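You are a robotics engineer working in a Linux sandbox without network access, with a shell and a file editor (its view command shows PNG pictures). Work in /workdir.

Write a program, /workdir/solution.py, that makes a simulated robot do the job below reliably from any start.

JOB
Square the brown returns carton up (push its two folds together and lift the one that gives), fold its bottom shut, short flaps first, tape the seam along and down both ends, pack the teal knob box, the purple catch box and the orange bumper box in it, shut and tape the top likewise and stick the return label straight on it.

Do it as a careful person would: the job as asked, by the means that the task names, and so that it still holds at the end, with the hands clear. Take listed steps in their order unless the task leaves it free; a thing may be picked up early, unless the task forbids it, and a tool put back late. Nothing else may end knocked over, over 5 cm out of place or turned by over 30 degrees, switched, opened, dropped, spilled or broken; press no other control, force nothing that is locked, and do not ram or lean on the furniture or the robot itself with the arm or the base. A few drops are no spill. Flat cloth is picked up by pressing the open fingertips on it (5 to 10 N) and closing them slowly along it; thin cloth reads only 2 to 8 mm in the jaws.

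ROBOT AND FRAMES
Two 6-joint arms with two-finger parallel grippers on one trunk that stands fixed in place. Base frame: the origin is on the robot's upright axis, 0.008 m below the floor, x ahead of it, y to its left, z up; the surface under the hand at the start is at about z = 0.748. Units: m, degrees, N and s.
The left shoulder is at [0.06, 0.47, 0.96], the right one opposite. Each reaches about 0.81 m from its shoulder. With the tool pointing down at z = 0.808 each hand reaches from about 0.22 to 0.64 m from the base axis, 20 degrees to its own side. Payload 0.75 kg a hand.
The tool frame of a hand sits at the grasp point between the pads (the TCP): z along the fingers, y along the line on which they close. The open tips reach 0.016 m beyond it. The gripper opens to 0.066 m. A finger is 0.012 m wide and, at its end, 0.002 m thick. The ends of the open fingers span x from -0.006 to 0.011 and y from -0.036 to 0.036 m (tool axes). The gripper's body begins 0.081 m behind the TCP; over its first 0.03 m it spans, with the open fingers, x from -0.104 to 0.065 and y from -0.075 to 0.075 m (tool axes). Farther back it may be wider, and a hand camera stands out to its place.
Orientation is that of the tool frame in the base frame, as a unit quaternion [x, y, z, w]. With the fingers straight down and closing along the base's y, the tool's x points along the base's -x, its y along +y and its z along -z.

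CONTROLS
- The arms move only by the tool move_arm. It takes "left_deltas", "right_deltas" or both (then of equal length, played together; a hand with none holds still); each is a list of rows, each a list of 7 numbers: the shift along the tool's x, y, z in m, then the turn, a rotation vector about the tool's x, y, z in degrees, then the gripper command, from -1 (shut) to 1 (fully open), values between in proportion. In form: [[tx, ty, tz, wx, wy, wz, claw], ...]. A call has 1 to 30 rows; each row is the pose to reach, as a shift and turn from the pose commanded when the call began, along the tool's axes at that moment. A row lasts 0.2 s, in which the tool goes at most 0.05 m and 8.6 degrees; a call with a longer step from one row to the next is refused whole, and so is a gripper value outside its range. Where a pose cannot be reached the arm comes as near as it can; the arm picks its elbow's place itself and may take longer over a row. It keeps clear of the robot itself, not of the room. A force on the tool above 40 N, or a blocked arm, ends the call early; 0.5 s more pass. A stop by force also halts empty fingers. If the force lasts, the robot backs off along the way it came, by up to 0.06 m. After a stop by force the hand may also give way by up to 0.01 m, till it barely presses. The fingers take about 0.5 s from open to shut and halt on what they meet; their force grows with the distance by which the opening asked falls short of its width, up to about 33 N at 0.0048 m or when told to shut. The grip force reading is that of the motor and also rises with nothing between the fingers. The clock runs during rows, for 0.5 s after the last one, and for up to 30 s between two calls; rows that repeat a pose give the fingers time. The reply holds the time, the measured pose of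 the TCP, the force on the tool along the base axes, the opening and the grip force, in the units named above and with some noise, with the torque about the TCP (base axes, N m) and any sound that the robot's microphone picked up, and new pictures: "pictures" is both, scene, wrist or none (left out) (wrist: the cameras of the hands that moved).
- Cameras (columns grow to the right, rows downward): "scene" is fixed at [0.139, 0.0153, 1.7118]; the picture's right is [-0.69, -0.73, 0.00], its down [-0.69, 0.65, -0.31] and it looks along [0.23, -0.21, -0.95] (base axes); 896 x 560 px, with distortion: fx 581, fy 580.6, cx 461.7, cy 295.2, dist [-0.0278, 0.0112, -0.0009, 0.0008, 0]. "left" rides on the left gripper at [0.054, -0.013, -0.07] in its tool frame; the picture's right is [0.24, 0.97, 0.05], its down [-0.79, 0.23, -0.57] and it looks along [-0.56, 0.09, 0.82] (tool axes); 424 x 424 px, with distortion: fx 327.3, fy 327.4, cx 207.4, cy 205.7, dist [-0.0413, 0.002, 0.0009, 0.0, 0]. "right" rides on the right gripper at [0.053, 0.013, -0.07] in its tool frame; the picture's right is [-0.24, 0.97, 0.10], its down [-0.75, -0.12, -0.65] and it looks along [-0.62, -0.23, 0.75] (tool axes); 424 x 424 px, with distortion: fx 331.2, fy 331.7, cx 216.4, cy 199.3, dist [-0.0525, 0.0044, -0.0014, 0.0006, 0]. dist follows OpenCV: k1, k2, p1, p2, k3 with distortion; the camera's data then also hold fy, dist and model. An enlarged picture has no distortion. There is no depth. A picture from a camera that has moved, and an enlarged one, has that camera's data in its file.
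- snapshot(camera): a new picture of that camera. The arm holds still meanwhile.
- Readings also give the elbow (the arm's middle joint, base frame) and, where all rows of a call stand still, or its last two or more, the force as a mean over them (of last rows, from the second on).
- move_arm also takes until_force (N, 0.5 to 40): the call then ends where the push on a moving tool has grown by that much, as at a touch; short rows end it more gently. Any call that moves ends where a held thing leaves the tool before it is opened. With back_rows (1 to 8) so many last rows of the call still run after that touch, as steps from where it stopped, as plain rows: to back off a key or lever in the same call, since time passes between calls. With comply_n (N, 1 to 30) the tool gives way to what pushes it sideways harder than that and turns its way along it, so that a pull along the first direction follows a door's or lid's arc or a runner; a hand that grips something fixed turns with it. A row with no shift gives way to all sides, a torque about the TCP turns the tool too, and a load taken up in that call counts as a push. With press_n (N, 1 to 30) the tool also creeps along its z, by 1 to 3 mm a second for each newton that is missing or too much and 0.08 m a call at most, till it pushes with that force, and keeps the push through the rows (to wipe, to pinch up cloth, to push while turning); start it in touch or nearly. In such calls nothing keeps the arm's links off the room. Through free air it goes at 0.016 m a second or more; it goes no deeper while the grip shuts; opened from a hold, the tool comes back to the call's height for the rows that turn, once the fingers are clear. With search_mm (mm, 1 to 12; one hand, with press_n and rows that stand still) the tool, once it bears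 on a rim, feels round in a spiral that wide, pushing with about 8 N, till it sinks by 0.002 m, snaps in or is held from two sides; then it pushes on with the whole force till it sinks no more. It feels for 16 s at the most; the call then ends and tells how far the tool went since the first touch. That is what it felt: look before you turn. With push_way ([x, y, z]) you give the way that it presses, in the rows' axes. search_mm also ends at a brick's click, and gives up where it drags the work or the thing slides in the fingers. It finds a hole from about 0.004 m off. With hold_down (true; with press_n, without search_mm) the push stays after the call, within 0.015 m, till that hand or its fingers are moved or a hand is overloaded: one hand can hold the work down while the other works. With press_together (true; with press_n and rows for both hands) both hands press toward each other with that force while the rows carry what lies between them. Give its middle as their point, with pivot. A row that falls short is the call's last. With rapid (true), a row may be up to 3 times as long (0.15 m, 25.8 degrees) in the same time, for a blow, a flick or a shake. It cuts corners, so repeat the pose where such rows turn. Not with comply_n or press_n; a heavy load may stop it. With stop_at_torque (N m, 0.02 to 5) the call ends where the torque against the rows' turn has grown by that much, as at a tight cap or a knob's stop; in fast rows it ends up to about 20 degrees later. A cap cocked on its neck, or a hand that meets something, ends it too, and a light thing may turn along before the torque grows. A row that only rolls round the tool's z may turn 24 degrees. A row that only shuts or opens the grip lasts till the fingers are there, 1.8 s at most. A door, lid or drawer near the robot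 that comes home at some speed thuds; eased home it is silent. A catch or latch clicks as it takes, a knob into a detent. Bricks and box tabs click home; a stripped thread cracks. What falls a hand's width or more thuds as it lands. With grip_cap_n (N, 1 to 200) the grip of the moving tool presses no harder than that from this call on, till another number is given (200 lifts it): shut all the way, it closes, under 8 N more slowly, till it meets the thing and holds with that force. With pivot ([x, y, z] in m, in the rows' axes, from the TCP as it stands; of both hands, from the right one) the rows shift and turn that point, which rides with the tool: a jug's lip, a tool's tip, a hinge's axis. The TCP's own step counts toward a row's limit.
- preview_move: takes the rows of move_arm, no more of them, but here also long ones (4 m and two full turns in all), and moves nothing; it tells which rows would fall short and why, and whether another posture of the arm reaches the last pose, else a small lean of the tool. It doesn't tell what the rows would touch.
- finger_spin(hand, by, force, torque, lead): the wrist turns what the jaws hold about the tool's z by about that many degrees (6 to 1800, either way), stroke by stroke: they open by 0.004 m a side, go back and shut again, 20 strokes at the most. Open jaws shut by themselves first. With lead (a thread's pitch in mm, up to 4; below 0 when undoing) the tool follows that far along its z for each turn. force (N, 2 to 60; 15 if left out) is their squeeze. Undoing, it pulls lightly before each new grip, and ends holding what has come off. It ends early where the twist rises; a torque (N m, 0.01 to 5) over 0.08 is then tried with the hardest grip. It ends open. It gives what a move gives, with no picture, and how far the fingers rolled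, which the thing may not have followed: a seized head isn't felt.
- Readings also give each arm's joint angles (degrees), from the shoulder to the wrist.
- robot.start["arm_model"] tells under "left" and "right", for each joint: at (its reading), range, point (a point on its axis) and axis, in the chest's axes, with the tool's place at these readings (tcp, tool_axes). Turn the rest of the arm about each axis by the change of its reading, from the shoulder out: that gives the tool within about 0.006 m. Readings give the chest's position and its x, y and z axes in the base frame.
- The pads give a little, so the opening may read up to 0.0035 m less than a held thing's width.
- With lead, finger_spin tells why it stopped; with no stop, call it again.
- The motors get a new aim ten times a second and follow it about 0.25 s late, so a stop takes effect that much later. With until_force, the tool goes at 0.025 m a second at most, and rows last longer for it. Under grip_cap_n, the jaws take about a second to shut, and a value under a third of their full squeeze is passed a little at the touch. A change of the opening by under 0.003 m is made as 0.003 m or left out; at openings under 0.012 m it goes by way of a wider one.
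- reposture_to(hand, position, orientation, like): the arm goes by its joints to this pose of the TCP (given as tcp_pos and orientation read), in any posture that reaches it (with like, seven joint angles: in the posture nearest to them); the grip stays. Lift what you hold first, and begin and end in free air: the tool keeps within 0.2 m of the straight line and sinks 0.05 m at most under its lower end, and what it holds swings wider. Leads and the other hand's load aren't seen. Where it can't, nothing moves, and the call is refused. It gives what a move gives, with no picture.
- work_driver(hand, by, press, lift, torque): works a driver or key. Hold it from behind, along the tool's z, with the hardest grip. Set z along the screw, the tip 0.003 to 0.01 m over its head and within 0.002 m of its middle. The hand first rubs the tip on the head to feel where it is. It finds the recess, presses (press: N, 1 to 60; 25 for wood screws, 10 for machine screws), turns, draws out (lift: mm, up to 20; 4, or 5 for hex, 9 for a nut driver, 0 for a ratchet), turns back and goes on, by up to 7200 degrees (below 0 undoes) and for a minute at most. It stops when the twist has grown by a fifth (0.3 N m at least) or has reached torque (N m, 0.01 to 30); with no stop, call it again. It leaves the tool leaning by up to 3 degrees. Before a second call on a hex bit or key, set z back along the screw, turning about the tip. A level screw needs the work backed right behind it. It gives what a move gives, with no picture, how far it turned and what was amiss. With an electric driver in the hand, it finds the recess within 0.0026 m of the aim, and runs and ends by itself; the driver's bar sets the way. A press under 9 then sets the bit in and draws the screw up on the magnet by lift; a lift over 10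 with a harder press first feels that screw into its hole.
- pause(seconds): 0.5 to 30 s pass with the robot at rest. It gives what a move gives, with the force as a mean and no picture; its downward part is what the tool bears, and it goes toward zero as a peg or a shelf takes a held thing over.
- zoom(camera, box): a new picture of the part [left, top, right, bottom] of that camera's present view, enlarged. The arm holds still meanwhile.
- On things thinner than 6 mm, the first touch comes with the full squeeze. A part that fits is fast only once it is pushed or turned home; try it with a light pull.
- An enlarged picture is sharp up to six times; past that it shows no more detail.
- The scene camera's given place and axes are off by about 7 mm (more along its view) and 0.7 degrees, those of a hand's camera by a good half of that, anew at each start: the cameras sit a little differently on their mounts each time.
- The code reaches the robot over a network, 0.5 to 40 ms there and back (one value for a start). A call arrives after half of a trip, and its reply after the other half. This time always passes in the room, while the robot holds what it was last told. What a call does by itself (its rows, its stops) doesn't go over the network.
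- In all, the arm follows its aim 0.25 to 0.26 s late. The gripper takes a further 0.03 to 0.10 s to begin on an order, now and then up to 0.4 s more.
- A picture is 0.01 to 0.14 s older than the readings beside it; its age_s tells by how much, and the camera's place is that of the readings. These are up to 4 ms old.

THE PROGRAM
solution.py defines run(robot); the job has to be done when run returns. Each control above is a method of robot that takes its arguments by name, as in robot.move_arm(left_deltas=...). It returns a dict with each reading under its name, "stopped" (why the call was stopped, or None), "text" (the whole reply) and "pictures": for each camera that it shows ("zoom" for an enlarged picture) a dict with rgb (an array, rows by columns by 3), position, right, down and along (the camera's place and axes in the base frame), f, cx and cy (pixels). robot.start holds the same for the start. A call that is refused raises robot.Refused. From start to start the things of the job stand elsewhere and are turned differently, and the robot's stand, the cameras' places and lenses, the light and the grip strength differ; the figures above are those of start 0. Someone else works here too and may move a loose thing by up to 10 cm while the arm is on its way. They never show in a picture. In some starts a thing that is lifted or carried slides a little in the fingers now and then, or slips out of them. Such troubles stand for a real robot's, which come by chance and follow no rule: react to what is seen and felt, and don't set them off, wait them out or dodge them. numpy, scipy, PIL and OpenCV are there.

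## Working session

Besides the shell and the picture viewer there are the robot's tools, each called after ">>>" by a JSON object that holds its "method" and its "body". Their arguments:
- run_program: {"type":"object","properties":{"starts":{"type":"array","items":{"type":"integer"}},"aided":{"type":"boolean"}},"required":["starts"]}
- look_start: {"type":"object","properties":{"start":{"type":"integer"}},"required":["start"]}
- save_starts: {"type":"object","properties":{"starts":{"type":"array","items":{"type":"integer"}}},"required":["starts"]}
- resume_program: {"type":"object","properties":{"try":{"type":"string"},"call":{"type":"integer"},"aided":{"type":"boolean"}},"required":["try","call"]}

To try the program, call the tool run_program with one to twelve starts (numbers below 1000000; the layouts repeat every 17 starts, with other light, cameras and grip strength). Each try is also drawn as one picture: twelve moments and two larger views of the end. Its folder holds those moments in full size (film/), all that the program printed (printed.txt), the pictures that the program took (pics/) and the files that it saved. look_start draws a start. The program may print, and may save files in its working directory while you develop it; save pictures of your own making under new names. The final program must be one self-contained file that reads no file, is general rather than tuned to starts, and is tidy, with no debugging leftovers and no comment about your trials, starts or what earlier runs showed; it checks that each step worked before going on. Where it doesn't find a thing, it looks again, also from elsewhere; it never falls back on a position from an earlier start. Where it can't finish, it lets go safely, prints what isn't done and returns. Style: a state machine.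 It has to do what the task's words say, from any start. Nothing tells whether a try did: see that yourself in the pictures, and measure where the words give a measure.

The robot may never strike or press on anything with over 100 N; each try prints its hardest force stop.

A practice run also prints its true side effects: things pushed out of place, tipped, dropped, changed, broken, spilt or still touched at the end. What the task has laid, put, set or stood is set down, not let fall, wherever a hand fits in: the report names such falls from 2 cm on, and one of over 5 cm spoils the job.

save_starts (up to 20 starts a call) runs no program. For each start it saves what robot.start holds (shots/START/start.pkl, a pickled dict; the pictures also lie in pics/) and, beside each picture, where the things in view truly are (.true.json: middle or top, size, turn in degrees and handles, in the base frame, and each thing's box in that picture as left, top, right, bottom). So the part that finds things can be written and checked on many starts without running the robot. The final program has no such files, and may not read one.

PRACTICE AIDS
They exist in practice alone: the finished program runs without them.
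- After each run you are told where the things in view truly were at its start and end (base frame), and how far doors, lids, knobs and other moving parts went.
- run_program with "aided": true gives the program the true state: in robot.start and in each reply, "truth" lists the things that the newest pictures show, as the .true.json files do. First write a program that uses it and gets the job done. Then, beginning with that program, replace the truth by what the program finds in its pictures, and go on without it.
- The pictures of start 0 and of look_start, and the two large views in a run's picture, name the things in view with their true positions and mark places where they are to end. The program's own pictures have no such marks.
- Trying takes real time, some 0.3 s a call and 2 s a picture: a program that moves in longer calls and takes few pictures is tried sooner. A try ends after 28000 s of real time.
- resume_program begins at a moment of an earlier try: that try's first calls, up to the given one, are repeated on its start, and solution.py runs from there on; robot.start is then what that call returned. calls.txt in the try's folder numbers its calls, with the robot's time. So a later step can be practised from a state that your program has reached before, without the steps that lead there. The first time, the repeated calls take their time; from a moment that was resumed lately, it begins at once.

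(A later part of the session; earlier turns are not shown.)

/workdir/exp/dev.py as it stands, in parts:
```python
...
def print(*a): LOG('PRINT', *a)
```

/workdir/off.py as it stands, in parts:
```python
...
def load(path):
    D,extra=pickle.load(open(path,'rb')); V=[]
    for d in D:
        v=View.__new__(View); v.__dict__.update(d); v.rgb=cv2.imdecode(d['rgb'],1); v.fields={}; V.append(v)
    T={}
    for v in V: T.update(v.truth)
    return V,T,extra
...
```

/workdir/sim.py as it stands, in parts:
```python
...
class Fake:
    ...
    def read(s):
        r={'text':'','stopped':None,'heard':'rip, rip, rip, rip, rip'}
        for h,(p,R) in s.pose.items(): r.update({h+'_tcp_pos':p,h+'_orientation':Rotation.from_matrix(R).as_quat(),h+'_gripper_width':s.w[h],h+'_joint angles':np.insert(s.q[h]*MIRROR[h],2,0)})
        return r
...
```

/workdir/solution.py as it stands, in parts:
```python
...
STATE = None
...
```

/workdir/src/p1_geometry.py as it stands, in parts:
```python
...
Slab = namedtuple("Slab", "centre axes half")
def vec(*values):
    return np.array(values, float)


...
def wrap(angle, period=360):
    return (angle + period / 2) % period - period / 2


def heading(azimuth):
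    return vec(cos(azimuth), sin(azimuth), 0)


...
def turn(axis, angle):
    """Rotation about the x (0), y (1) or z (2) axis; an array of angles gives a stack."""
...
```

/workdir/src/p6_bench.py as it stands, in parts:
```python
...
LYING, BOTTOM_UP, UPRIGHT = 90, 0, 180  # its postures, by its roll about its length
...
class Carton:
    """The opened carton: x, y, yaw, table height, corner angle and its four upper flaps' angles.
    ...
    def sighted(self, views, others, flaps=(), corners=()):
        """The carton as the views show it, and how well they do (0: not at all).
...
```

```bash
cd /workdir && python3 - <<'E'
import json,glob,re
for R in sorted(glob.glob('runs/08[01]_*')+glob.glob('runs/079_*')):
    L=[json.loads(l) for l in open(R+'/readings.txt')]
    st=[(int(m[1]),m[2]) for l in open(R+'/log.txt') if (m:=re.match(r'\[(\d+) \d+\] ==== STATE (\w+)',l))]
    o=[];e=[]
    for (a,n),(b,_) in zip(st,st[1:]):
        if n=='SET_IN_PLACE': o+=[round(min(l[3],l[6])*1000,1) for l in L if a<l[0]<=b and min(l[3],l[6])<0.01]
        if n=='FOLD_LONG': e+=[round(min(l[3],l[6])*1000,1) for l in L if a<l[0]<=b and min(l[3],l[6])<0.01]
    print(R[5:],o[:12],'empty',sorted(set(e)))
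E
W=130 ./F 3 135 186 | grep -v "find " | head -40
```

```text
079_start0 [6.5, 2.3, 2.3, 2.3, 2.3, 2.3, 2.3] empty [0.0]
079_start11 [] empty []
079_start13 [4.4, 2.4, 2.4, 2.4, 2.4, 2.4, 2.4] empty [0.0]
079_start14 [5.2, 2.6, 2.6, 2.6] empty [0.0]
079_start16 [3.7, 3.0, 2.6, 2.9, 2.2, 2.2, 2.2] empty [0.0]
079_start8 [4.5, 2.6, 2.4, 2.6] empty [0.0]
080_start0 [4.4, 2.3, 2.3, 2.3, 2.3, 2.3, 2.3, 2.3, 2.3, 2.3] empty [0.0]
080_start10 [4.1, 2.3, 2.3, 2.3, 2.3, 2.3, 2.3] empty [0.0]
080_start13 [4.4, 2.4, 2.4, 2.4, 2.4, 2.4, 2.4] empty [0.0]
080_start14 [5.2, 2.6, 2.6, 2.6, 2.6, 2.6, 2.6] empty [0.0]
080_start7 [7.1, 3.3, 2.9, 3.3, 2.5, 2.5, 2.5, 2.5, 2.5, 2.6] empty [0.0]
080_start8 [3.8, 2.7, 2.4, 2.4, 2.4, 2.4, 2.4] empty [0.0]
081_start10 [4.6, 2.3, 2.3, 2.3, 2.3, 2.3, 2.3] empty [0.0]
081_start13 [4.4, 2.4, 2.4, 2.4, 2.4, 2.4, 2.4] empty [0.0]
081_start15 [4.9, 2.3, 2.3, 2.3] empty [0.0]
081_start3 [5.3, 2.7, 2.5, 2.5] empty [0.0]
081_start5 [4.4, 2.3, 2.3, 2.3, 2.3, 2.3, 2.3] empty [0.0]
081_start7 [] empty []
135 carton (.357 -.150 -39 .739 91 96 -1.260 91 -.279) .295 | LB=90 LW=91 RB=92 [.308 -.21 .868] y-38
135 == FOLD_LONG
139 carton (.358 -.150 -39 .739 91 95 -.854 89 -.833) .261 | LB=90 LW=91 RB=92 [.308 -.21 .868] y-38
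141 T [2,-1,0] [-4,-5,-1] | LB=90 LW=91 RB=92 [.308 -.21 .868] y-38
143 T [2,-1,0] [0,0,9] | BB=8 FT=3 LB=90 LW=89 RB=92 [.292 -.23 .868] y-37
145 T [2,-1,0] [2,-1,4] | BB=14 LB=90 LW=92 RB=92 [.248 -.282 .868] y-48 t89
147 T [2,-1,0] [2,-1,8] | BB=9 LB=90 LW=92 RB=92 [.249 -.281 .868] y-48
150 carton (.319 -.217 -50 .739 92 94 46 89 1.605) .185 | BB=9 LB=90 LW=92 RB=92 [.249 -.281 .868] y-48
154 carton (.306 -.228 -48 .739 92 94 58 94 -.166) .268 | BB=9 LB=90 LW=92 RB=92 [.249 -.281 .868] y-48
158 carton (.305 -.229 -48 .739 92 95 54 95 .001) .25 | BB=9 LB=90 LW=92 RB=92 [.249 -.281 .868] y-48
160 T [1,-1,1] [1,0,0] | BB=9 LB=90 LW=91 RB=92 [.249 -.281 .868] y-48
162 T [1,-1,1] [1,0,4] | BB=9 BT=5 FB=24 FT=-4 LB=90 LW=91 RB=92 [.255 -.276 .868] y-48
164 T [1,-1,1] [3,2,5] | BB=9 FB=90 FT=4 LB=90 LW=91 RB=92 [.249 -.282 .868] y-48
166 T [1,-1,1] [0,-1,5] | BB=9 FB=45 LB=90 LW=91 RB=92 [.249 -.281 .868] y-49
170 carton (.307 -.230 -49 .739 92 95 10 90 48) .289 | BB=9 FB=45 LB=90 LW=91 RB=92 [.249 -.281 .868] y-49
170 FAIL fold_long ('a long flap has sprung back')
171 T | BB=9 FB=45 LB=90 LW=91 RB=92 [.249 -.281 .868] y-49
171 == RECOVER
181 carton (.307 -.230 -50 .739 92 94 9 89 47) .305 | BB=9 FB=45 LB=90 LW=91 RB=92 [.249 -.281 .868] y-49
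181 == SET_IN_PLACE
181 spot (.345 -.170 -50) .61
181 spot (.375 -.200 -80) .61
185 carton (.307 -.230 -49 .739 91 97 10 93 45) .306 | BB=9 FB=45 LB=90 LW=91 RB=92 [.249 -.281 .868] y-49
185 FAIL best_pinch<<lambda><approach<carry_by_flap<set_in_place TypeError('cannot unpack non-iterable NoneType object')
186 T | BB=9 FB=45 LB=90 LW=91 RB=92 [.249 -.281 .868] y-49
186 nch(mover bench.things[CARTON] goal)[0]).items()
```

```bash
cd /workdir && W=170 ./F 15 205 392 | grep -v "find \|bear" | head -90
```

```text
205 carton (.328 -.203 -36 .730 91 95 46 94 48) .311 | BB=46 FB=46 LB=92 LW=91 RB=93 [.286 -.261 .86] y-35
205 == TAKE_GUN
212 == TAPE
217 carton (.327 -.201 -35 .730 92 93 46 94 48) .28 | BB=46 FB=46 LB=92 LW=91 RB=93 [.286 -.261 .86] y-35
219 carton (.326 -.203 -35 .730 89 93 92 94 88) .322 | BB=90 FB=90 LB=92 LW=91 RB=93 [.285 -.262 .86] y-35
222  'rip'}
223 T [-1,1,5] [-6,3,5] ROL [123,2,-45] d [14,2,4] lean4 w22.6 | BB=90 FB=90 LB=92 LW=91 RB=93 [.285 -.262 .86] y-35 t90
224  'rip rip rip'}
225 T [-1,1,5] [-16,16,3] ROL [74,5,15] d [-3,1,5] lean-2 t89 w21.6 | BB=90 FB=90 LB=92 LW=91 RB=93 [.285 -.262 .86] y-35
226 rips 4
229  'rip'}
230 T [-1,1,5] [-4,-1,-6] ROL [91,-4,12] d [-3,1,5] lean8 t88 w21.6 | BB=90 FB=90 LB=92 LW=91 RB=93 [.285 -.262 .86] y-35
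231  'snap rip'}
232 T [-1,1,5] [-2,-2,-5] ROL [23,-7,11] d [-3,-1,4] lean9 t88 w21.6 | BB=90 FB=90 LB=92 LW=91 RB=93 [.285 -.262 .86] y-35
233 rips 2
242 T [-2,0,0] [-2,0,-3] ROL [22,-3,11] d [-3,-3,-1] lean39 w21.6 | BB=90 FB=90 LB=92 LW=91 RB=93 [.284 -.264 .86] y-35 t90
243  'rip rip rip rip'}
244  'rip rip rip'}
245 T [-2,0,0] [-5,2,-7] ROL [-128,-5,-2] d [-2,-7,-1] lean47 t92 w21.6 | BB=90 FB=90 LB=92 LW=91 RB=93 [.284 -.264 .86] y-35
246 rips 7
252 T [-2,0,-1] [0,-5,15] ROL [-123,-8,4] d [-12,-6,-12] lean56 t92 w22.1 | BB=90 FB=90 LB=92 LW=91 RB=93 [.285 -.264 .86] y-35
254 T [7,3,0] [-12,5,27] ROL [-123,-1,4] d [-14,-12,8] lean70 t89 w22.1 | BB=90 BT=2 FB=90 LB=92 LW=91 RB=93 [.313 -.264 .86] y-27
255 rips 0
257 carton (.345 -.200 -28 .730 90 93 92 94 88) .261 | BB=90 FB=90 LB=92 LW=91 RB=93 [.313 -.264 .86] y-27
261  'snap'}
263 T [7,3,0] [22,-12,8] ROL [-89,-32,12] d [-12,-21,-6] lean62 t87 w21.8 | BB=90 FB=90 LB=92 LW=91 RB=93 [.314 -.264 .86] y-27
265 T [7,3,0] [22,-8,17] ROL [-61,-24,12] d [1,-21,17] lean75 t84 w22.6 | BB=90 FB=90 LB=92 LW=92 RB=93 [.314 -.264 .86] y-27
266 rips 0
267 == RETURN_GUN
274 == CHECK_TAPE
280 carton (.345 -.201 -29 .730 92 93 92 94 88) .312 | BB=90 FB=90 LB=92 LW=92 RB=93 [.311 -.265 .86] y-28
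280 bare [1 3 3] [1.09 .95 -.18 .49 -.18 .73  .03 .01  .01 .29 .05 .9 .17 .88 .31 .51 .63 .71 .77 .08 .08]
285 carton (.344 -.201 -29 .730 92 93 92 94 88) .311 | BB=90 FB=90 LB=92 LW=92 RB=93 [.311 -.265 .86] y-28
285 bare [1 3 3] [1.1 .93 -.18 .51 -.18 .74 .01 .02 .02 -.01 .01 .01 .01  .32 .04 .9 .18 .89 .32 .51 .64 .72 .77 .08 .08 .18 .07]
290 carton (.344 -.201 -29 .730 92 93 92 94 88) .315 | BB=90 FB=90 LB=92 LW=92 RB=93 [.311 -.265 .86] y-28
290 bare [1 3 3] [1.1 .93 -.18 .51 -.18 .74 .01 .02 .02 -.01 .01 .01 - .02 -.01 .01  .32 .04 .9 .18 .89 .32 .51 .64 .72 .77 .08 .1 .06 .18 .07 -.03]
290 FAIL check_tape ('some tape is missing')
291 T | BB=90 FB=90 LB=92 LW=92 RB=93 [.311 -.265 .86] y-28
291 == RECOVER
301 carton (.345 -.202 -29 .730 92 93 92 94 88) .331 | BB=90 FB=90 LB=92 LW=92 RB=93 [.311 -.265 .86] y-28
301 == CHECK_TAPE
301 == TAKE_GUN
308 == TAPE
312 carton (.344 -.201 -28 .730 90 93 92 94 88) .224 | BB=90 FB=90 LB=92 LW=92 RB=93 [.311 -.265 .86] y-28
314 carton (.346 -.202 -28 .730 92 93 90 94 90) .264 | BB=90 FB=90 LB=92 LW=92 RB=93 [.311 -.265 .86] y-28
317  'rip'}
318 T [-1,0,5] [-1,0,-1] ROL [96,15,13] d [-1,16,1] lean9 t93 w21.6 | BB=90 FB=90 FT=2 LB=92 LW=92 RB=93 [.31 -.266 .86] y-28
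319  'rip rip rip rip'}
320 T [-1,0,5] [-1,-3,0] ROL [28,10,12] d [-1,14,1] lean9 t93 w21.6 | BB=90 FB=90 FT=2 LB=92 LW=91 RB=93 [.31 -.266 .86] y-28
321 rips 5
329 T [1,1,-1] [-2,0,-3] ROL [30,12,11] d [1,13,2] lean41 t92 w21.6 | BB=90 FB=90 FT=2 LB=92 LW=91 RB=93 [.31 -.266 .86] y-28
330  'rip rip rip'}
331  'rip rip rip rip'}
332 T [1,1,-1] [-1,2,-5] ROL [-105,14,12] d [7,12,7] lean54 t91 w22.1 | BB=90 FB=90 LB=92 LW=91 RB=93 [.31 -.266 .86] y-28
333 rips 7
336  'rip'}
337 T [1,1,-1] [6,-8,4] ROL [-129,3,-15] d [-15,11,-18] lean53 t92 w22.9 | BB=90 FB=90 LB=92 LW=91 RB=93 [.31 -.266 .86] y-28
338  'rip rip'}
339 T [1,1,-1] [7,-7,5] ROL [-130,5,-65] d [-19,13,-21] lean53 t91 w23.4 | BB=90 FB=90 LB=92 LW=92 RB=93 [.311 -.266 .86] y-28
340  'snap'}
340 rips 3
341 == RETURN_GUN
348 == CHECK_TAPE
354 carton (.344 -.201 -28 .730 91 93 90 94 90) .359 | BB=90 FB=90 LB=92 LW=92 RB=93 [.312 -.266 .86] y-27
354 bare [] [1.13 1.04 -.2 .41 -.19 .7 -.14 .78 -.04 .86 .06 .87 .16 .92 .3 .48 .63 .73 .76 .43 .28]
354 == TURN_OVER
354 spot (.375 -.200 -80) .492
358 carton (.343 -.201 -28 .730 91 93 90 94 90) .331 | BB=90 FB=90 LB=92 LW=92 RB=93 [.312 -.266 .86] y-27
362 T [16,5,-9] [-3,2,2] | BB=90 FB=90 LB=92 LW=92 RB=93 [.307 -.202 .862] y-84
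364 T [0,1,-4] [-5,1,3] | BB=90 FB=90 LB=92 LW=92 RB=93 [.301 -.206 .863] y-82
366 T [-2,1,-6] [-4,1,2] | BB=90 FB=90 LB=92 LW=92 RB=93 [.3 -.208 .909] y-81
368 T [3,1,0] [-5,1,1] | BB=90 FB=90 LB=91 LW=92 RB=92 [.368 -.196 .833] y-79 t1
368 reach left (-54 42 100 -148 57 251) 16 17
368 FAIL go<go<turn_over<turn_over ("a move is beyond the left arm's reach")
369 T | BB=90 FB=90 LB=91 LW=92 RB=92 [.368 -.196 .833] y-79 t1
369 == RECOVER
392 carton (.403 -.181 .136 .730 93 93 90 94 90) .0626 | BB=90 FB=90 RB=92 [.379 -.194 .746] y-79 t13
392 carton (.354 -.204 -82 .730 93 90 90 90 90) .133 | BB=90 FB=90 RB=92 [.379 -.194 .746] y-79 t13
392 carton (.368 -.203 -79 .730 88 3 -15 -4 -1.565) .108 | BB=90 FB=90 RB=92 [.379 -.194 .746] y-79 t13
392 FAIL find_carton<recover ('the carton was not found')
```

```bash
cd /workdir && grep -E "^\[(97|98)," runs/081_start7/readings.txt; W=170 ./F 5 44 345 | grep -v "find \|bear\|miss" | head -130
```

```text
[97, [0.3012, -0.0996, 0.8954], [-1.8, 9.2, 2.8], 0.04, [0.2761, -0.4721, 1.0437], [5.9, 0.1, 3.3], 0.0657]
[98, [0.3013, -0.1009, 0.8968], [-2.0, 6.9, 4.1], 0.0143, [0.2761, -0.4721, 1.0437], [6.1, 0.5, 3.3], 0.0657]
44 == OPEN_UP
50 T [2,-3,10] [-1,0,-1] | LW=2 [.419 -.247 .737] y-96 t0
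52 T [4,0,10] [-2,5,-1] | LW=2 [.42 -.241 .737] y-96 t0
54 T [1,-3,11] [-3,1,-2] | LW=2 [.42 -.241 .737] y-96 t0
56 T [4,-3,10] [0,-1,0] | LW=2 [.42 -.241 .737] y-96 t0
58 T [5,1,10] [-2,5,-2] | LW=2 [.42 -.24 .737] y-96 t0
60 T [3,-4,11] [-4,0,-2] | LW=2 [.42 -.24 .737] y-96 t0
62 T [3,-2,10] [0,0,0] | LW=2 [.42 -.24 .737] y-96 t0
64 T [5,-1,11] [-1,6,-1] | LW=2 [.42 -.24 .737] y-96 t0
66 T [4,-5,12] [-10,32,-1] | LW=2 [.422 -.214 .737] y-96 t0
66 FAIL pop_open<open_up ('a finger has slipped over its fold')
67 T | LW=2 [.422 -.214 .737] y-96 t0
67 == RECOVER
79 carton (.422 -.210 -95 .738 2 0 0 0 0) .353 | LW=2 [.422 -.213 .737] y-96 t0
79 == MAKE_ROOM
79 drag (-.010 -.028)
84 == OPEN_UP
90 T [3,-1,3] [-1,0,0] | LW=2 [.409 -.237 .737] y-95 t0
92 T [5,5,-3] [-2,6,0] | LW=2 [.409 -.233 .737] y-95 t0
94 T [2,0,0] [-2,0,-2] | LW=2 [.409 -.233 .737] y-95 t0
96 T [2,1,-1] [-1,0,-1] | LW=2 [.409 -.233 .737] y-95 t0
98 T [1,4,-3] [-2,6,-1] | LW=2 [.409 -.233 .737] y-95 t0
100 T [-1,-1,1] [-3,0,-2] | LW=2 [.408 -.233 .737] y-94 t0
102 T [0,-1,0] [0,0,-1] | LW=2 [.408 -.233 .737] y-94 t0
104 T [1,4,-3] [-2,6,-1] | LW=2 [.408 -.233 .737] y-94 t0
106 T [4,3,-3] [-9,6,0] | LW=2 [.412 -.234 .737] y-94 t0
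108 T [3,2,-3] [-6,7,0] | LW=31 [.413 -.233 .737] y-94 t0
110 T [1,2,-3] [-3,5,0] | LW=80 [.411 -.233 .738] y-94 t1
110 == SQUARE
113 T [0,-1,1] [-4,2,-1] | LW=80 [.411 -.232 .737] y-94 t0
114 t [0,-1,1] [-3,9,0]
116 T [0,-1,1] [-4,11,0] | LW=106 [.411 -.232 .737] y-94 t0
117 t [0,-1,1] [-4,12,0]
118 t [0,-1,1] [-4,5,-4]
120 T [0,-1,1] [1,0,1] | LW=135 [.417 -.234 .737] y-94 t0
127 carton (.416 -.227 -94 .738 92 0 0 0 0) .356 | LW=93 [.417 -.232 .737] y-95 t0
127 == SET_IN_PLACE
127 spot (.360 -.230 -41) .61
127 spot (.360 -.230 -41) .61
127 spot (.375 -.275 -80) .53
127 shift teal knob box (.090 -.015 -60 0 0) .677 (('left' (0 55 9)) 1)
134 FAIL go<lift<pick_box<shift_box<clear_boxes<set_in_place ('the move was stopped: stopped in row 5 (left hand): the held thing left the tool
135 T | LW=93 [.417 -.232 .737] y-95 t0
135 == RECOVER
146 carton (.416 -.229 -94 .738 93 0 0 0 0) .346 | LW=93 [.417 -.232 .737] y-95 t0
146 == SET_IN_PLACE
146 spot (.360 -.245 -50) .61
146 spot (.375 -.275 -80) .53
146 shift teal knob box (.105 .000 -60 0 0) .999 (('left' (0 55 9)) 1)
156 T [0,1,-3] [0,-1,0] | LW=93 [.417 -.232 .737] y-95 t0
162 carton (.416 -.228 -94 .738 92 0 0 0 0) .329 | LW=93 [.417 -.232 .737] y-95 t0
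173 carton (.354 -.241 -51 .738 90 1.824 3 1.030 -.071) .298 | LW=90 [.293 -.292 .862] y-51
173 == SET_IN_PLACE
173 spot (.360 -.230 -41) .61
173 spot (.375 -.275 -80) .61
177 carton (.355 -.242 -51 .738 89 1.824 1.605 2 -.919) .231 | LW=90 [.293 -.292 .862] y-51
187 carton (.361 -.229 -42 .738 90 3 1.636 -.505 -.101) .26 | LW=89 [.306 -.287 .862] y-42
187 == SET_IN_PLACE
187 == FOLD_SHORT
191 carton (.359 -.227 -41 .738 90 2 1.204 2 -.351) .21 | LW=89 [.306 -.287 .862] y-42
193 T [1,-1,-1] [1,-1,-1] | LW=89 [.307 -.287 .862] y-42
195 T [1,-1,-1] [0,-2,1] | FT=2 LW=90 RB=30 [.306 -.288 .862] y-42
197 T [1,-1,-1] [-2,1,-3] | LW=90 RB=98 [.309 -.291 .862] y-42
199 T [1,-1,-1] [0,-1,0] | LW=89 RB=50 [.309 -.291 .862] y-42
202 carton (.365 -.234 -41 .738 93 48 1.428 1.372 -.453) .132 | LW=89 RB=50 [.309 -.291 .862] y-42
206 carton (.363 -.233 -42 .738 90 53 .456 -1.118 -.085) .26 | LW=89 RB=50 [.309 -.291 .862] y-42
210 carton (.362 -.233 -41 .738 89 55 .816 1.141 -.209) .183 | LW=89 RB=50 [.309 -.291 .862] y-42
214 T [0,2,-1] [0,0,0] | LW=88 RB=162 [.304 -.286 .862] y-43
219 carton (.368 -.233 -44 .738 88 95 1.274 1.580 .208) .309 | LW=87 RB=101 [.312 -.29 .862] y-44
221 T [0,2,-1] [0,0,-1] | LW=87 RB=101 [.312 -.29 .862] y-44
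223 T [0,2,-1] [-3,3,8] | LB=18 LW=88 RB=92 [.321 -.299 .862] y-44
225 T [0,2,-1] [3,-1,3] | LB=93 LW=88 RB=92 [.311 -.286 .862] y-44
227 T [0,2,-1] [-1,0,6] | LB=47 LW=88 RB=92 [.31 -.286 .862] y-44
230 carton (.366 -.230 -43 .738 86 96 -.417 47 1.306) .203 | LB=47 LW=88 RB=92 [.31 -.286 .862] y-44
234 T [0,2,-1] [0,0,0] | BT=2 LB=158 LW=91 RB=92 [.318 -.291 .862] y-44
240 carton (.365 -.224 -42 .738 91 96 1.352 92 -.438) .315 | LB=90 LW=91 RB=92 [.314 -.285 .862] y-43
240 == FOLD_LONG
244 carton (.365 -.224 -42 .738 90 96 .567 89 .861) .269 | LB=90 LW=91 RB=92 [.314 -.285 .862] y-43
246 T [2,-1,0] [1,-1,0] | LB=90 LW=91 RB=92 [.314 -.285 .862] y-43
248 T [2,-1,0] [1,1,9] | BB=12 BT=-3 LB=90 LW=91 RB=92 [.3 -.3 .861] y-42
250 T [2,-1,0] [1,1,5] | BB=90 BT=11 LB=90 LW=91 RB=92 [.316 -.282 .867] y-42 t93
252 T [2,-1,0] [2,-1,6] | BB=46 LB=90 LW=90 RB=92 [.318 -.282 .862] y-41
255 carton (.369 -.221 -40 .738 90 98 49 93 -.896) .205 | BB=46 LB=90 LW=90 RB=92 [.318 -.282 .862] y-41
257 T [2,-1,0] [1,-1,-1] | BB=46 LB=90 LW=90 RB=92 [.318 -.282 .862] y-41
259 T [2,-1,0] [2,-1,3] | BB=46 FB=24 FT=-2 LB=90 LW=90 RB=92 [.324 -.274 .862] y-42
261 T [2,-1,0] [4,0,5] | BB=46 FB=89 FT=4 LB=90 LW=90 RB=92 [.318 -.281 .861] y-42
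263 T [1,-1,0] [1,-1,6] | BB=46 FB=45 LB=90 LW=89 RB=92 [.318 -.279 .862] y-41
267 carton (.371 -.220 -40 .738 89 97 48 91 49) .284 | BB=46 FB=45 LB=90 LW=89 RB=92 [.318 -.279 .862] y-41
267 == TAKE_GUN
274 == TAPE
278 carton (.358 -.209 -40 .738 81 95 48 90 45) .239 | BB=46 FB=45 LB=90 LW=89 RB=92 [.318 -.279 .862] y-41
280 carton (.363 -.213 -40 .738 82 95 93 90 89) .262 | BB=90 FB=90 FT=2 LB=90 LW=90 RB=92 [.319 -.279 .862] y-41
283  'rip'}
284 T [1,3,0] [-5,0,4] ROL [125,2,-47] d [15,4,3] lean5 t91 w23.1 | BB=90 FB=90 FT=2 LB=92 LW=90 RB=92 [.318 -.278 .863] y-41
285  'rip rip rip'}
286 T [-1,2,-1] [-13,17,2] ROL [68,8,16] d [-8,2,7] lean-4 t91 w21.7 | BB=90 FB=90 FT=2 LB=92 LW=90 RB=92 [.318 -.278 .862] y-41
287 rips 4
290  'rip'}
292 T [-1,2,-1] [-2,-1,-3] ROL [85,-1,12] d [-8,2,7] lean7 w21.7 | BB=90 FB=90 FT=2 LB=92 LW=90 RB=92 [.318 -.278 .862] y-41 t90
293  'rip rip rip'}
294 T [-1,2,-1] [-1,-5,-3] ROL [19,-5,11] d [-9,0,6] lean8 w21.7 | BB=90 FB=90 FT=2 LB=92 LW=90 RB=92 [.318 -.278 .862] y-41 t90
295 rips 4
298   !! {'right hand out of reach approached as far as the arm can': "row 22 (row 22: the arm can't take that pose from this posture; short by .005 m and 1 degre
304 T [-2,1,-6] [-1,2,-3] ROL [20,4,11] d [-7,3,3] lean40 w21.7 | BB=90 FB=90 LB=92 LW=90 RB=92 [.317 -.279 .862] y-41 t90
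305  'rip rip rip rip'}
306  'rip rip rip'}
307 T [-2,1,-6] [-2,2,-13] ROL [-136,-3,-13] d [-9,-3,0] lean46 t92 w21.7 | BB=90 FB=90 LB=92 LW=90 RB=92 [.317 -.279 .862] y-41
308 rips 7
314 T [-2,1,-6] [20,-15,2] ROL [-86,-10,12] d [-7,1,2] lean63 t88 w21.6 | BB=90 FB=90 LB=91 LW=90 RB=92 [.317 -.279 .862] y-41
315  'snap rip'}
316 T [-2,1,-6] [22,-12,13] ROL [-57,-3,11] d [3,2,22] lean76 t86 w23.1 | BB=90 FB=90 LB=91 LW=90 RB=92 [.317 -.279 .862] y-41
317  'rip snap'}
317 rips 2
318 == RETURN_GUN
325 == CHECK_TAPE
331 carton (.369 -.218 -41 .738 89 95 93 90 89) .336 | BB=90 FB=90 LB=91 LW=90 RB=92 [.317 -.279 .862] y-41
331 bare [3 3] [1.18 1.14 .27 .27 .35 .4 .47 .58 .68 .79 .83 .91 .93 -.02 -.02]
336 carton (.369 -.218 -41 .738 90 95 93 90 89) .334 | BB=90 FB=90 LB=91 LW=90 RB=92 [.317 -.279 .862] y-41
336 bare [3 3] [1.17 1.14 .27 .28 .35 .4 .46 .58 .68 .79 .83 .91 .92 -.03 -.06 -.02 -.02]
341 carton (.369 -.218 -41 .738 90 95 93 90 89) .334 | BB=90 FB=90 LB=91 LW=90 RB=92 [.317 -.279 .862] y-41
341 bare [3 3] [1.17 1.14 .27 .27 .34 .4 .47 .57 .68 .79 .83 .91 .92 -.03 -.06 -.06 -.03 -.01 -.05]
342 T | BB=90 FB=90 LB=91 LW=90 RB=92 [.317 -.279 .862] y-41
342 == RECOVER
```

```bash
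cd /workdir && cat src/p3_cameras.py src/p4_fitting.py && grep -E "^(27[4-9]|280) " runs/081_start5/calls.txt | cut -c1-80; ./P 081_start5 3 420 277 278 280
```

```text
# ---------------------------------------------------------------- cameras

PLAN_LOW, PLAN_HIGH = vec(0.12, -0.8), vec(0.85, 0.45)  # corners of the area that is searched


class View:
    """A picture with its camera's pose, and the balls of the arms that may hide things in it."""

    def __init__(self, picture, hand=None, read_joints=None, claws=None):
        self.rgb = np.ascontiguousarray(picture["rgb"], np.uint8)
        self.focal = vec(picture["f"], picture.get("fy", picture["f"]))
        self.middle = vec(picture["cx"], picture["cy"])
        self.distortion = vec(*picture.get("dist", [0] * 5))
        left, _, right = np.linalg.svd(np.column_stack([picture[k] for k in ("right", "down", "along")]))
        self.stated = self.place, self.axes = vec(*picture["position"]), left @ right
        self.hand, self.read_joints, self.claws = hand, read_joints, claws
        self.balls = np.zeros((0, 3)), np.zeros(0)
        self.fields = {}

    def corrected(self, mount, offset=None):
        """The camera's true pose, given the errors of its mount and of its arm's joints."""
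        place, axes = self.stated
        if self.hand is None:
            return place + mount[:3], to_matrix(mount[3:]) @ axes
        q = self.read_joints[self.hand]
        tips, hand_axes = forward(self.hand, np.array([q, q + offset]))
        return (tips[1] + hand_axes[1] @ ((place - tips[0]) @ hand_axes[0] + mount[:3]),
                hand_axes[1] @ to_matrix(mount[3:]) @ hand_axes[0].T @ axes)

    def project(self, points):
        local = (points - self.place) @ self.axes
        xy = np.clip(local[..., :2] / np.maximum(local[..., 2:], 1e-3), -1.3, 1.3)
        square = (xy ** 2).sum(-1, keepdims=True)
        k1, k2, p1, p2, _ = self.distortion
        skew = vec(p2, p1)
        bent = xy * (1 + k1 * square + k2 * square ** 2 + 2 * (xy @ skew)[..., None]) + square * skew
        return bent * self.focal + self.middle

    def sees(self, points, slabs=()):
        """Which points lie in the picture and behind neither the robot nor one of the slabs."""
        pixels = self.project(points)
        seen = ((pixels > 3) & (pixels < vec(*self.rgb.shape[1::-1]) - 4)).all(-1)
        seen &= ~behind_balls(self.place, points, self.balls[0], 1.15 * self.balls[1])
        return seen & ~behind_slabs(self.place, points, [SHOULDER_PLATE, *slabs])


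def sample(image, pixels):
    """Values of an image at a two-dimensional array of pixel positions."""
    return cv2.remap(image, pixels.astype(np.float32), None, cv2.INTER_LINEAR,
                     borderMode=cv2.BORDER_REPLICATE)


def behind_balls(eye, points, centres, radii):
    rays, centres = points - eye, centres - eye
    lengths = np.linalg.norm(rays, axis=-1, keepdims=True)
    along = rays / lengths @ centres.T
    nearest = np.clip(along, 0, lengths)
    squares = (centres ** 2).sum(1)
    return ((squares - 2 * along * nearest + nearest ** 2 < radii ** 2) & (squares > 1.5 * radii ** 2)).any(-1)


def behind_slabs(eye, points, slabs):
    rays = unit(eye - points)
    hidden = np.zeros(points.shape[:-1], bool)
    for slab in slabs:
        start, way = (points - slab.centre) @ slab.axes, rays @ slab.axes + 1e-12
        ends = (np.multiply.outer((-1, 1), np.ones_like(way)) * (slab.half - 1e-4) - start) / way
        hidden |= ends.max(0).min(-1) > np.maximum(ends.min(0).max(-1), 0)
    return hidden


def level_grid(low, high, height, step):
    """Points of a level rectangle: x grows down the rows and y along the columns."""
    x, y = np.meshgrid(np.arange(low[0], high[0], step), np.arange(low[1], high[1], step), indexing="ij")
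    return np.dstack([x, y, np.full_like(x, height)])


def plan_view(views, height):
    """The table from far above, blended from the views; what lies at `height` comes out sharp."""
    step, far = 0.006, 100.0
    grid = level_grid(PLAN_LOW, PLAN_HIGH, height, step)
    total, weights = 0, 1e-3
    for view in views:
        rays = view.place - grid
        detail = view.focal[0] * rays[..., 2] / (rays ** 2).sum(2)
        inside = cv2.blur(cv2.erode(view.sees(grid).astype(np.float32), np.ones((7, 7))), (7, 7))
        pixels, weight = (cv2.resize(coarse, None, fx=4, fy=4) for coarse in (view.project(grid), inside * detail))
        total, weights = total + sample(view.rgb, pixels) * weight[..., None], weights + weight[..., None]
    return View(dict(rgb=total / weights, f=4 * far / step, cx=1.5, cy=1.5, position=(*PLAN_LOW, height + far),
                     right=Y, down=X, along=-Z))


def track_features(views):
    """Features seen in three views or more: for each sighting its track, its view and its ray."""
    low, step, height = vec(0.15, -0.75, 0), 0.001, 0.76
    grid = level_grid(low, (0.95, 0.6), height, step)
    sift, matcher = cv2.SIFT_create(2500, contrastThreshold=0.008), cv2.BFMatcher()
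    found = []
    for view in views:
        flat = sample(cv2.cvtColor(view.rgb, cv2.COLOR_RGB2GRAY), view.project(grid))
        mask = cv2.resize(view.sees(grid[4::8, 4::8]).astype(np.uint8), flat.shape[::-1])
        keys, looks = sift.detectAndCompute(flat, cv2.erode(mask, np.ones((9, 9))))
        spots = np.array([(k.pt[1] * step, k.pt[0] * step, height) for k in keys]).reshape(-1, 3) + low
        local = (spots - view.place) @ view.axes
        found.append((spots, local / local[:, 2:], looks, vec(*(k.angle for k in keys))))
    first = np.cumsum([0] + [len(f[0]) for f in found])
    links = [np.zeros((0, 2), int)]
    for i, j in itertools.combinations(range(len(views)), 2):
        (spots_i, rays_i, looks_i, turns_i), (spots_j, rays_j, looks_j, turns_j) = found[i], found[j]
        if min(len(spots_i), len(spots_j)) < 12 or views[i].hand is views[j].hand is None:
            continue
        a, b = np.array([(m.queryIdx, m.trainIdx) for m, rival in matcher.knnMatch(looks_i, looks_j, k=2)
                         if m.distance < 0.75 * rival.distance], int).reshape(-1, 2).T
        near = (np.linalg.norm(spots_i[a] - spots_j[b], axis=1) < 0.18) & (abs(wrap(turns_i[a] - turns_j[b])) < 20)
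        if near.sum() < 10:
            continue
        a, b = a[near], b[near]
        agree = cv2.findEssentialMat(rays_i[a, :2], rays_j[b, :2], np.eye(3), cv2.RANSAC, 0.999, 0.003)[1]
        if agree is not None and agree.sum() >= 9:
            links.append(np.c_[first[i] + a, first[j] + b][agree[:, 0] > 0])
    links = np.vstack(links)
    track = connected_components(coo_matrix((np.ones(len(links)), links.T), (first[-1],) * 2))[1]
    source = np.repeat(np.arange(len(views)), np.diff(first))
    sightings = np.bincount(track)
    distinct = np.bincount(np.unique(np.c_[track, source], axis=0)[:, 0])
    keep = ((sightings >= 3) & (sightings == distinct))[track]
    return (np.unique(track[keep], return_inverse=True)[1], source[keep],
            unit(np.vstack([f[1] for f in found])[keep]))


class Eyes:
    """Takes pictures and knows the errors of the cameras' stated poses."""

    def __init__(self, mover):
        self.mover = mover
        self.mount = np.zeros(6)
        self.overview = self.view(mover.robot.start["pictures"]["scene"])

    def view(self, picture, hand=None):
        joints = {h: self.mover.read_joints(h) for h in HANDS}
        claws = {h: claw_for(self.mover.opening(h)) for h in HANDS}
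        return self.correct(View(picture, hand, joints, claws))

    def correct(self, view):
        arms = self.mover.arms
        errors = (arms[view.hand].mount, arms[view.hand].offset) if view.hand else (self.mount,)
        view.place, view.axes = view.corrected(*errors)
        balls = [arm_balls(h, view.read_joints[h] + arms[h].offset, view.claws[h], arms[h].cargo.balls) for h in HANDS]
        view.balls = tuple(map(np.concatenate, zip(*balls)))
        return view

    def wrist(self, hand):
        return self.view(self.mover.robot.snapshot(camera=hand)["pictures"][hand], hand)

    def scene(self, centre, radius):
        """The scene camera's enlarged view of a ball of space."""
        whole = self.overview
        size = vec(*whole.rgb.shape[1::-1]) - 1
        half = whole.focal * radius / np.linalg.norm(centre - whole.place)
        middle = np.clip(whole.project(centre), 20, size - 20)
        box = [int(v) for v in np.clip([middle - half, middle + half], 0, size).ravel()]
        return self.view(self.mover.robot.zoom(camera="scene", box=box)["pictures"]["zoom"])

    def calibrate(self, views):
        """Fits the joint and camera errors under which all views agree; returns the features' places."""
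        track, source, rays = track_features(views)
        if len(track) < 150:
            raise Setback("the pictures share too few features")
        spread = np.r_[[0.006] * 3, [0.5] * 3, ([1, 1, 1, 2, 2, 3] + [0.004] * 3 + [0.3] * 3) * 2]
        sharpness = vec(*(500 if view.hand else 1500 for view in views))[source]
        gather = coo_matrix((np.ones(len(track)), (track, np.arange(len(track))))).tocsr()

        def split(x):
            parts = (x * spread).reshape(5, 6)
            return {None: (parts[0],), LEFT: (parts[2], parts[1]), RIGHT: (parts[4], parts[3])}

        def intersect(x, weights):
            places, axes = map(np.array, zip(*(view.corrected(*split(x)[view.hand]) for view in views)))
            ways = np.einsum("nij,nj->ni", axes[source], rays)
            across = np.eye(3) - ways[:, :, None] * ways[:, None, :]
            pull = across * weights[:, None, None] ** 2
            points = np.linalg.solve((gather @ pull.reshape(-1, 9)).reshape(-1, 3, 3) + 1e-6 * np.eye(3),
                                     (gather @ np.einsum("nij,nj->ni", pull, places[source]))[..., None])[..., 0]
            seen = points[track] - places[source]
            depths = np.maximum((seen * ways).sum(1), 0.1)
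            return points, depths, np.einsum("nij,nj->ni", across, seen) * (sharpness / depths)[:, None]

        x, trust, weights = np.zeros(len(spread)), np.ones(len(track)), np.full(len(track), 1000.0)
        for tolerance in (60, 30, 15, 8, 4, 2, 1.5, 1, 1, 1):
            for _ in range(3):
                points, depths, misses = intersect(x, weights)
                trust = 1 / np.sqrt(1 + (misses ** 2).sum(1) / tolerance ** 2)
                weights = trust * sharpness / depths
            x = least_squares(lambda x: np.r_[(intersect(x, weights)[2] * trust[:, None]).ravel(), x],
                              x, max_nfev=3, x_scale=10.0).x
        fits = trust > 0.6
        for hand in (None, *HANDS):
            useful = sum(fits[source == i].sum() >= 12 for i, view in enumerate(views) if view.hand == hand)
            if useful < (4 if hand else 1):
                raise Setback(f"the {hand or 'scene'} camera could not be calibrated")
        self.mount, = split(x)[None]
        for hand, arm in self.mover.arms.items():
            arm.q = arm.q + split(x)[hand][1] - arm.offset
            arm.mount, arm.offset = split(x)[hand]
        for view in (self.overview, *views):
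            self.correct(view)
        LOG("calib", np.bincount(source, fits).astype(int), np.median(np.linalg.norm(misses, axis=1)), self.mount, [a.offset for a in self.mover.arms.values()])
        return points[np.bincount(track, fits) >= 3]


# ---------------------------------------------------------------- fitting outlines to pictures

# Points along a thing's edges, the edges' directions there, and the slabs that may hide them.
Outline = namedtuple("Outline", "points tangents slabs")


@functools.cache
def cube_edges(counts):
    rows = [(np.roll(((2 * i + 1) / count - 1, a, b), axis), np.roll(X, axis))
            for axis, count in enumerate(counts) for i in range(count) for a in (-1, 1) for b in (-1, 1)]
    return tuple(map(np.array, zip(*rows)))


def slab_outline(slab, counts):
    """A slab's edges, with `counts` points on each one that runs along its three axes."""
    points, tangents = cube_edges(counts)
    return Outline(slab.centre + points * slab.half @ slab.axes.T, tangents @ slab.axes.T, [slab])


def line_outline(start, end, count):
    points = start + np.outer((np.arange(count) + 0.5) / count, end - start)
    return Outline(points, np.tile(unit(end - start), (count, 1)), [])


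def sheet_outline(slab, counts):
    """The four edges of a thin slab's upper face."""
    corners = [slab.centre + slab.axes @ (slab.half * (a, b, 1)) for a, b in ((1, 1), (-1, 1), (-1, -1), (1, -1))]
    return assemble([line_outline(corners[i - 1], corners[i], counts[1 - i % 2]) for i in range(4)] + [solid(slab)])


def solid(slab):
    return Outline(np.zeros((0, 3)), np.zeros((0, 3)), [slab])


def ring_outline(centre, radius, count):
    spokes = turn(2, np.arange(count) * 360 / count)
    return Outline(centre + radius * spokes[..., 0], spokes[..., 1], [])


def placed(slab, origin, axes):
    return Slab(origin + axes @ slab.centre, axes @ slab.axes, slab.half)


def assemble(parts, origin=np.zeros(3), axes=np.eye(3)):
    """Joins outlines that are given in a thing's own frame and sets them in the base frame."""
    points, tangents, slabs = zip(*parts)
    return Outline(origin + np.vstack(points) @ axes.T, np.vstack(tangents) @ axes.T,
                   [placed(slab, origin, axes) for slab in itertools.chain(*slabs)])


def edge_field(view, blur):
    """For each pixel, how clearly an edge runs through it, as a vector at twice its angle."""
    blur = round(blur)
    if blur and blur not in view.fields:
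        view.fields[blur] = cv2.GaussianBlur(edge_field(view, 0), None, blur)
    elif blur not in view.fields:
        tone = cv2.GaussianBlur(np.log(view.rgb.astype(np.float32) + 25), None, 0.8)
        tone = tone @ np.float32([(0.33, 1.1, -0.8), (0.34, 0, 1.6), (0.33, -1.1, -0.8)])
        tone[..., 1:] = cv2.GaussianBlur(tone[..., 1:], None, 0.8)
        dx, dy = (cv2.Sobel(tone, -1, *order, scale=1 / 8) for order in ((1, 0), (0, 1)))
        xx, yy, xy = (cv2.GaussianBlur(v.sum(2), None, 0.5) for v in (dx * dx, dy * dy, dx * dy))
        around = cv2.dilate(xx + yy, np.ones((5, 5))) + 4 * np.quantile(xx + yy, 0.4) + 2e-4
        view.fields[0] = np.dstack([yy - xx, -2 * xy]) / around[..., None].astype(np.float32)
    return view.fields[blur]


def trace(view, outline, others):
    """The part of an outline that a view shows: which points, their pixels and their directions there."""
    seen = view.sees(outline.points, [*outline.slabs, *others])
    pixels = view.project(outline.points[seen])
    return seen, pixels, unit(view.project(outline.points[seen] + 0.001 * outline.tangents[seen]) - pixels + 1e-9)


def agreement(field, pixels, ways):
    """How well the edges at pixels (tries by points) run along the points' directions."""
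    values = cv2.remap(field, pixels.astype(np.float32), None, cv2.INTER_LINEAR)
    return values[..., 0] * (ways[:, 0] ** 2 - ways[:, 1] ** 2) + values[..., 1] * 2 * ways[:, 0] * ways[:, 1]


def pixels_per_metre(view, outline):
    return view.focal[0] / np.linalg.norm(outline.points.mean(0) - view.place)


class Fitter:
    """Fits a model, which turns parameters (x, y, yaw and more) into an outline, to some views."""

    def __init__(self, model, views, others=()):
        self.model, self.views, self.others = model, views, others

    def traces(self, outline):
        traces = [(view, *trace(view, outline, self.others)) for view in self.views]
        return [t for t in traces if t[1].sum() > 3]

    def support(self, params):
        """The mean agreement of the visible edge points, lowered where few are visible."""
        outline = self.model(params)
        scores = [agreement(edge_field(view, 0), pixels[None], ways)[0]
                  for view, _, pixels, ways in self.traces(outline)]
        return sum(map(np.sum, scores)) / (sum(map(len, scores)) + 0.05 * len(outline.points))

    def search(self, variants, shifts=np.zeros((1, 3)), blur=0.003, count=1):
        """The best few among variants of the parameters, each tried at all the level shifts."""
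        scores = np.zeros((len(variants), len(shifts)))
        for score, params in zip(scores, variants):
            outline = self.model(params)
            for view, seen, _, ways in self.traces(outline):
                scale = pixels_per_metre(view, outline)
                thin = slice(None, None, 1 + len(ways) * len(shifts) // 100000)
                pixels = view.project(outline.points[seen][thin] + shifts[:, None])
                score += agreement(edge_field(view, blur * scale), pixels, ways[thin]).mean(1) * len(ways) * scale ** 0.5
        best = []
        for flat in np.argsort(-scores, axis=None)[:3000]:
            variant, shift = divmod(flat, len(shifts))
            params = np.r_[variants[variant][:2] + shifts[shift, :2], variants[variant][2:]]
            if all(np.linalg.norm((params - other)[:3] / (0.015, 0.015, 10)) > 1 for other in best):
                best.append(params)
                if len(best) == count:
                    break
        return best

    def refine(self, params, leeway, reaches=(0.004, 0.003, 0.002, 0.0015, 0.001, 0.001)):
        """Draws the outline onto the nearest edges; `leeway` is how far each parameter may be off."""
        free = np.diag(leeway)[leeway > 0]
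        change = np.zeros(len(free))
        for reach in reaches:
            outline = self.model(params + change @ free)
            nudged = np.array([self.model(params + change @ free + 0.01 * step).points for step in free])
            stiffness, pull = np.eye(len(free)), -change
            for view, seen, pixels, ways in self.traces(outline):
                normals = ways[:, ::-1] * (-1, 1)
                width = max(reach * pixels_per_metre(view, outline), 1.2)
                offsets = np.linspace(-2.5, 2.5, 31)[:, None]
                profile = agreement(edge_field(view, 0), pixels + width * offsets[..., None] * normals, ways)
                weights = np.maximum(profile, 0) ** 3 * np.exp(-offsets ** 2 / 2)
                total = weights.sum(0) + 1e-6
                clarity = weights.max(0) / (weights.max(0) + 0.05) / 3
                rates = ((view.project(nudged[:, seen]) - pixels) * normals).sum(2) / (0.01 * width)
                stiffness += rates * clarity @ rates.T
                pull = pull + rates * clarity @ (1.4 * (weights * offsets).sum(0) / total)
            change += np.linalg.solve(stiffness, pull)
        return params + change @ free

    def locate(self, guesses, leeway, radius, turns=(0,), step=0.004, count=1):
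        """The best fit within a radius of some guesses, tried at the given changes of yaw."""
        span = math.ceil(radius / step) * step
        shifts = level_grid((-span, -span), (span + 1e-6,) * 2, 0, step).reshape(-1, 3)
        variants = [guess + by * np.eye(len(guess))[2] for guess in guesses for by in turns]
        return max((self.refine(start, leeway) for start in self.search(variants, shifts, 0.4 * step, count)),
                   key=self.support)


274 529.3 s move_arm
275 536.1 s move_arm
276 541.9 s move_arm
277 541.9 s zoom
278 542.0 s snapshot
279 546.4 s move_arm
280 546.4 s zoom
```

View /workdir/v/a.jpg

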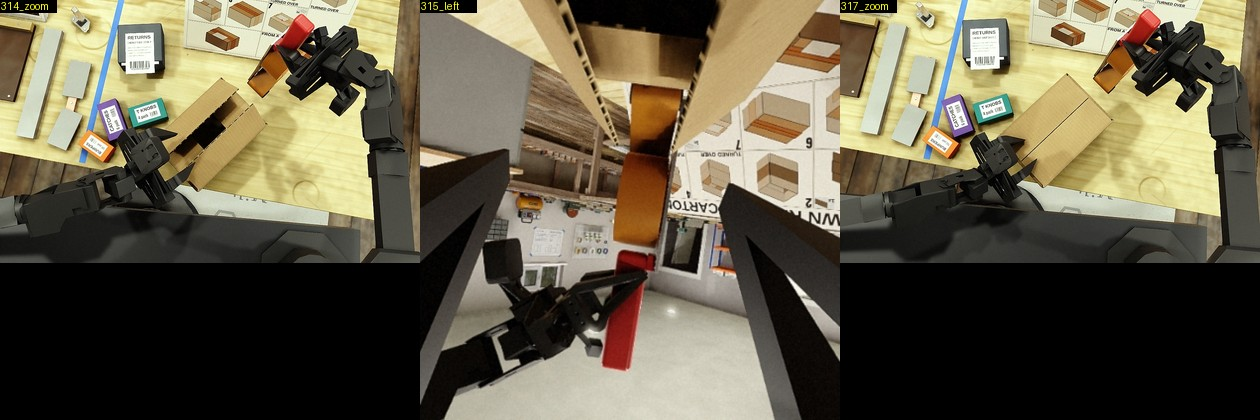

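```bash
cd /workdir && cat off.py && cat > exp/t_carton.py <<'E'
# t_carton.py part nparts [glob]: refit all standing-carton looks; the prior is the truth of the previous look plus noise-free
exec(open('/workdir/off.py').read())
def LOG(*a): pass
def true_params(views,extra):
    T=views[-1].truth; c=T.get('c')
    if not c or abs(c['tilt']-90)>3: return None
    p=extra['thing']; yaw=p[2]+wrap(c['yaw']-p[2],180); LW=[t['now'] for k,t in T.items() if k.startswith('c left wall') and 'now' in t]
    if not LW: return None
    up=extra['posture']==UPRIGHT; cor=180-LW[0] if up else LW[0]
    m=vec(*c['centre'])+(-1 if up else 1)*(0.075*heading(yaw+cor)+0.00175*heading(yaw+90))
    return vec(m[0],m[1],yaw,p[3],cor)
if __name__=='__main__':
  part,n=int(sys.argv[1]),int(sys.argv[2]); out={}
  for f in sorted(glob.glob(sys.argv[3] if len(sys.argv)>3 else '/workdir/runs/08[01]_*/look_*_carton.pkl'))[part::n]:
    views,extra=load(f)
    if extra['posture']==LYING: continue
    t=true_params(views,extra)
    if t is None: continue
    t0=time.time(); c,s=Carton(extra['posture'],extra['thing'],extra['taped']).sighted(views,[Slab(*o) for o in extra['others']],**extra['loose'])
    err=lambda p:np.r_[(p-t)[:2]@turn(2,t[2])[:2,:2]*1000,p[2]-t[2],p[4]-t[4]] 
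    out[f]=dict(e=err(c.params[:5]),e0=err(extra['thing'][:5]),s=s,n=''.join((v.hand or 's')[0] for v in views),t=time.time()-t0)
  pickle.dump(out,open(f'/tmp/tc{part}.pkl','wb'))
E
cat > TC <<'E'
#!/bin/bash
cd /workdir; export OMP_NUM_THREADS=1 OPENBLAS_NUM_THREADS=1
python3 exp/t_carton.py 0 2 "$@" & python3 exp/t_carton.py 1 2 "$@"; wait
python3 - <<'P'
import pickle,numpy as np
np.set_printoptions(precision=1,suppress=True)
D={**pickle.load(open('/tmp/tc0.pkl','rb')),**pickle.load(open('/tmp/tc1.pkl','rb'))}
for n in sorted({d['n'] for d in D.values()}):
    E=np.array([d['e'] for d in D.values() if d['n']==n and d['s']]); print(n,len(E),'lost',sum(not d['s'] for d in D.values() if d['n']==n),'med',np.median(E,0),'p90',np.quantile(abs(E),0.9,0),'max',abs(E).max(0))
print('cpu',np.mean([d['t'] for d in D.values()]).round(1))
for f,d in sorted(D.items()):
    if d['s'] and (abs(d['e'])>(4,4,2,3.5)).any(): print(f[14:-11].replace('/look',''),d['n'],d['e'],'prior',d['e0'],round(d['s'],2))
P
E
chmod +x TC; ls runs/08[01]_*/look_*_carton.pkl | wc -l
```

```text
import glob,pickle,types,os,sys,time
for _f in sorted(glob.glob('/workdir/src/p[0-9]*.py')): exec(compile(open(_f).read(),_f,'exec'))
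np.set_printoptions(precision=3,suppress=True,linewidth=200)
def LOG(*a): pass
def load(path):
    D,extra=pickle.load(open(path,'rb')); V=[]
    for d in D:
        v=View.__new__(View); v.__dict__.update(d); v.rgb=cv2.imdecode(d['rgb'],1); v.fields={}; V.append(v)
    T={}
    for v in V: T.update(v.truth)
    return V,T,extra
def fake(V):
    m=Mover(types.SimpleNamespace(start=None))
    for a in m.arms.values(): a.q=np.zeros(6)
    e=Eyes.__new__(Eyes); e.mover=m; e.mount=np.zeros(6); e.overview=V[-1]; return m,e
def true_table(T):
    o=[T[k]['centre'][2]-d for k,d in(('c',.00175),('c back wall',.0108),('return label',.0751)) if k in T]+[T[k]['foot_top_z'][0] for k in T if 'box' in k]
    return np.mean(o)
def draw(v,outs,size=450,pad=20,others=()):
    P=np.vstack([trace(v,o,others)[1] for o in outs]+[np.zeros((0,2))])
    if len(P)<3: return np.zeros((size,size,3),np.uint8)
    c=(P.min(0)+P.max(0))/2; k=size/(np.ptp(P,axis=0).max()+2*pad); M=np.array([[k,0,size/2-k*c[0]],[0,k,size/2-k*c[1]]]); im=cv2.warpAffine(v.rgb[...,::-1],M,(size,size),flags=cv2.INTER_CUBIC)
    for p in P: cv2.circle(im,tuple(np.round((M@[*p,1])*4).astype(int)),5,(255,60,0),-1,cv2.LINE_AA,2)
    return im
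def sheet(ims,cols,name='/workdir/v/a.jpg'):
    ims=ims+[ims[0]*0]*(-len(ims)%cols); cv2.imwrite(name,np.vstack([np.hstack(ims[i:i+cols]) for i in range(0,len(ims),cols)]))
def best_views(V,o,n): return sorted(V,key=lambda v:-v.sees(o.points).mean()**2*pixels_per_metre(v,o))[:n]
def SPOT(*a): pass
322
```

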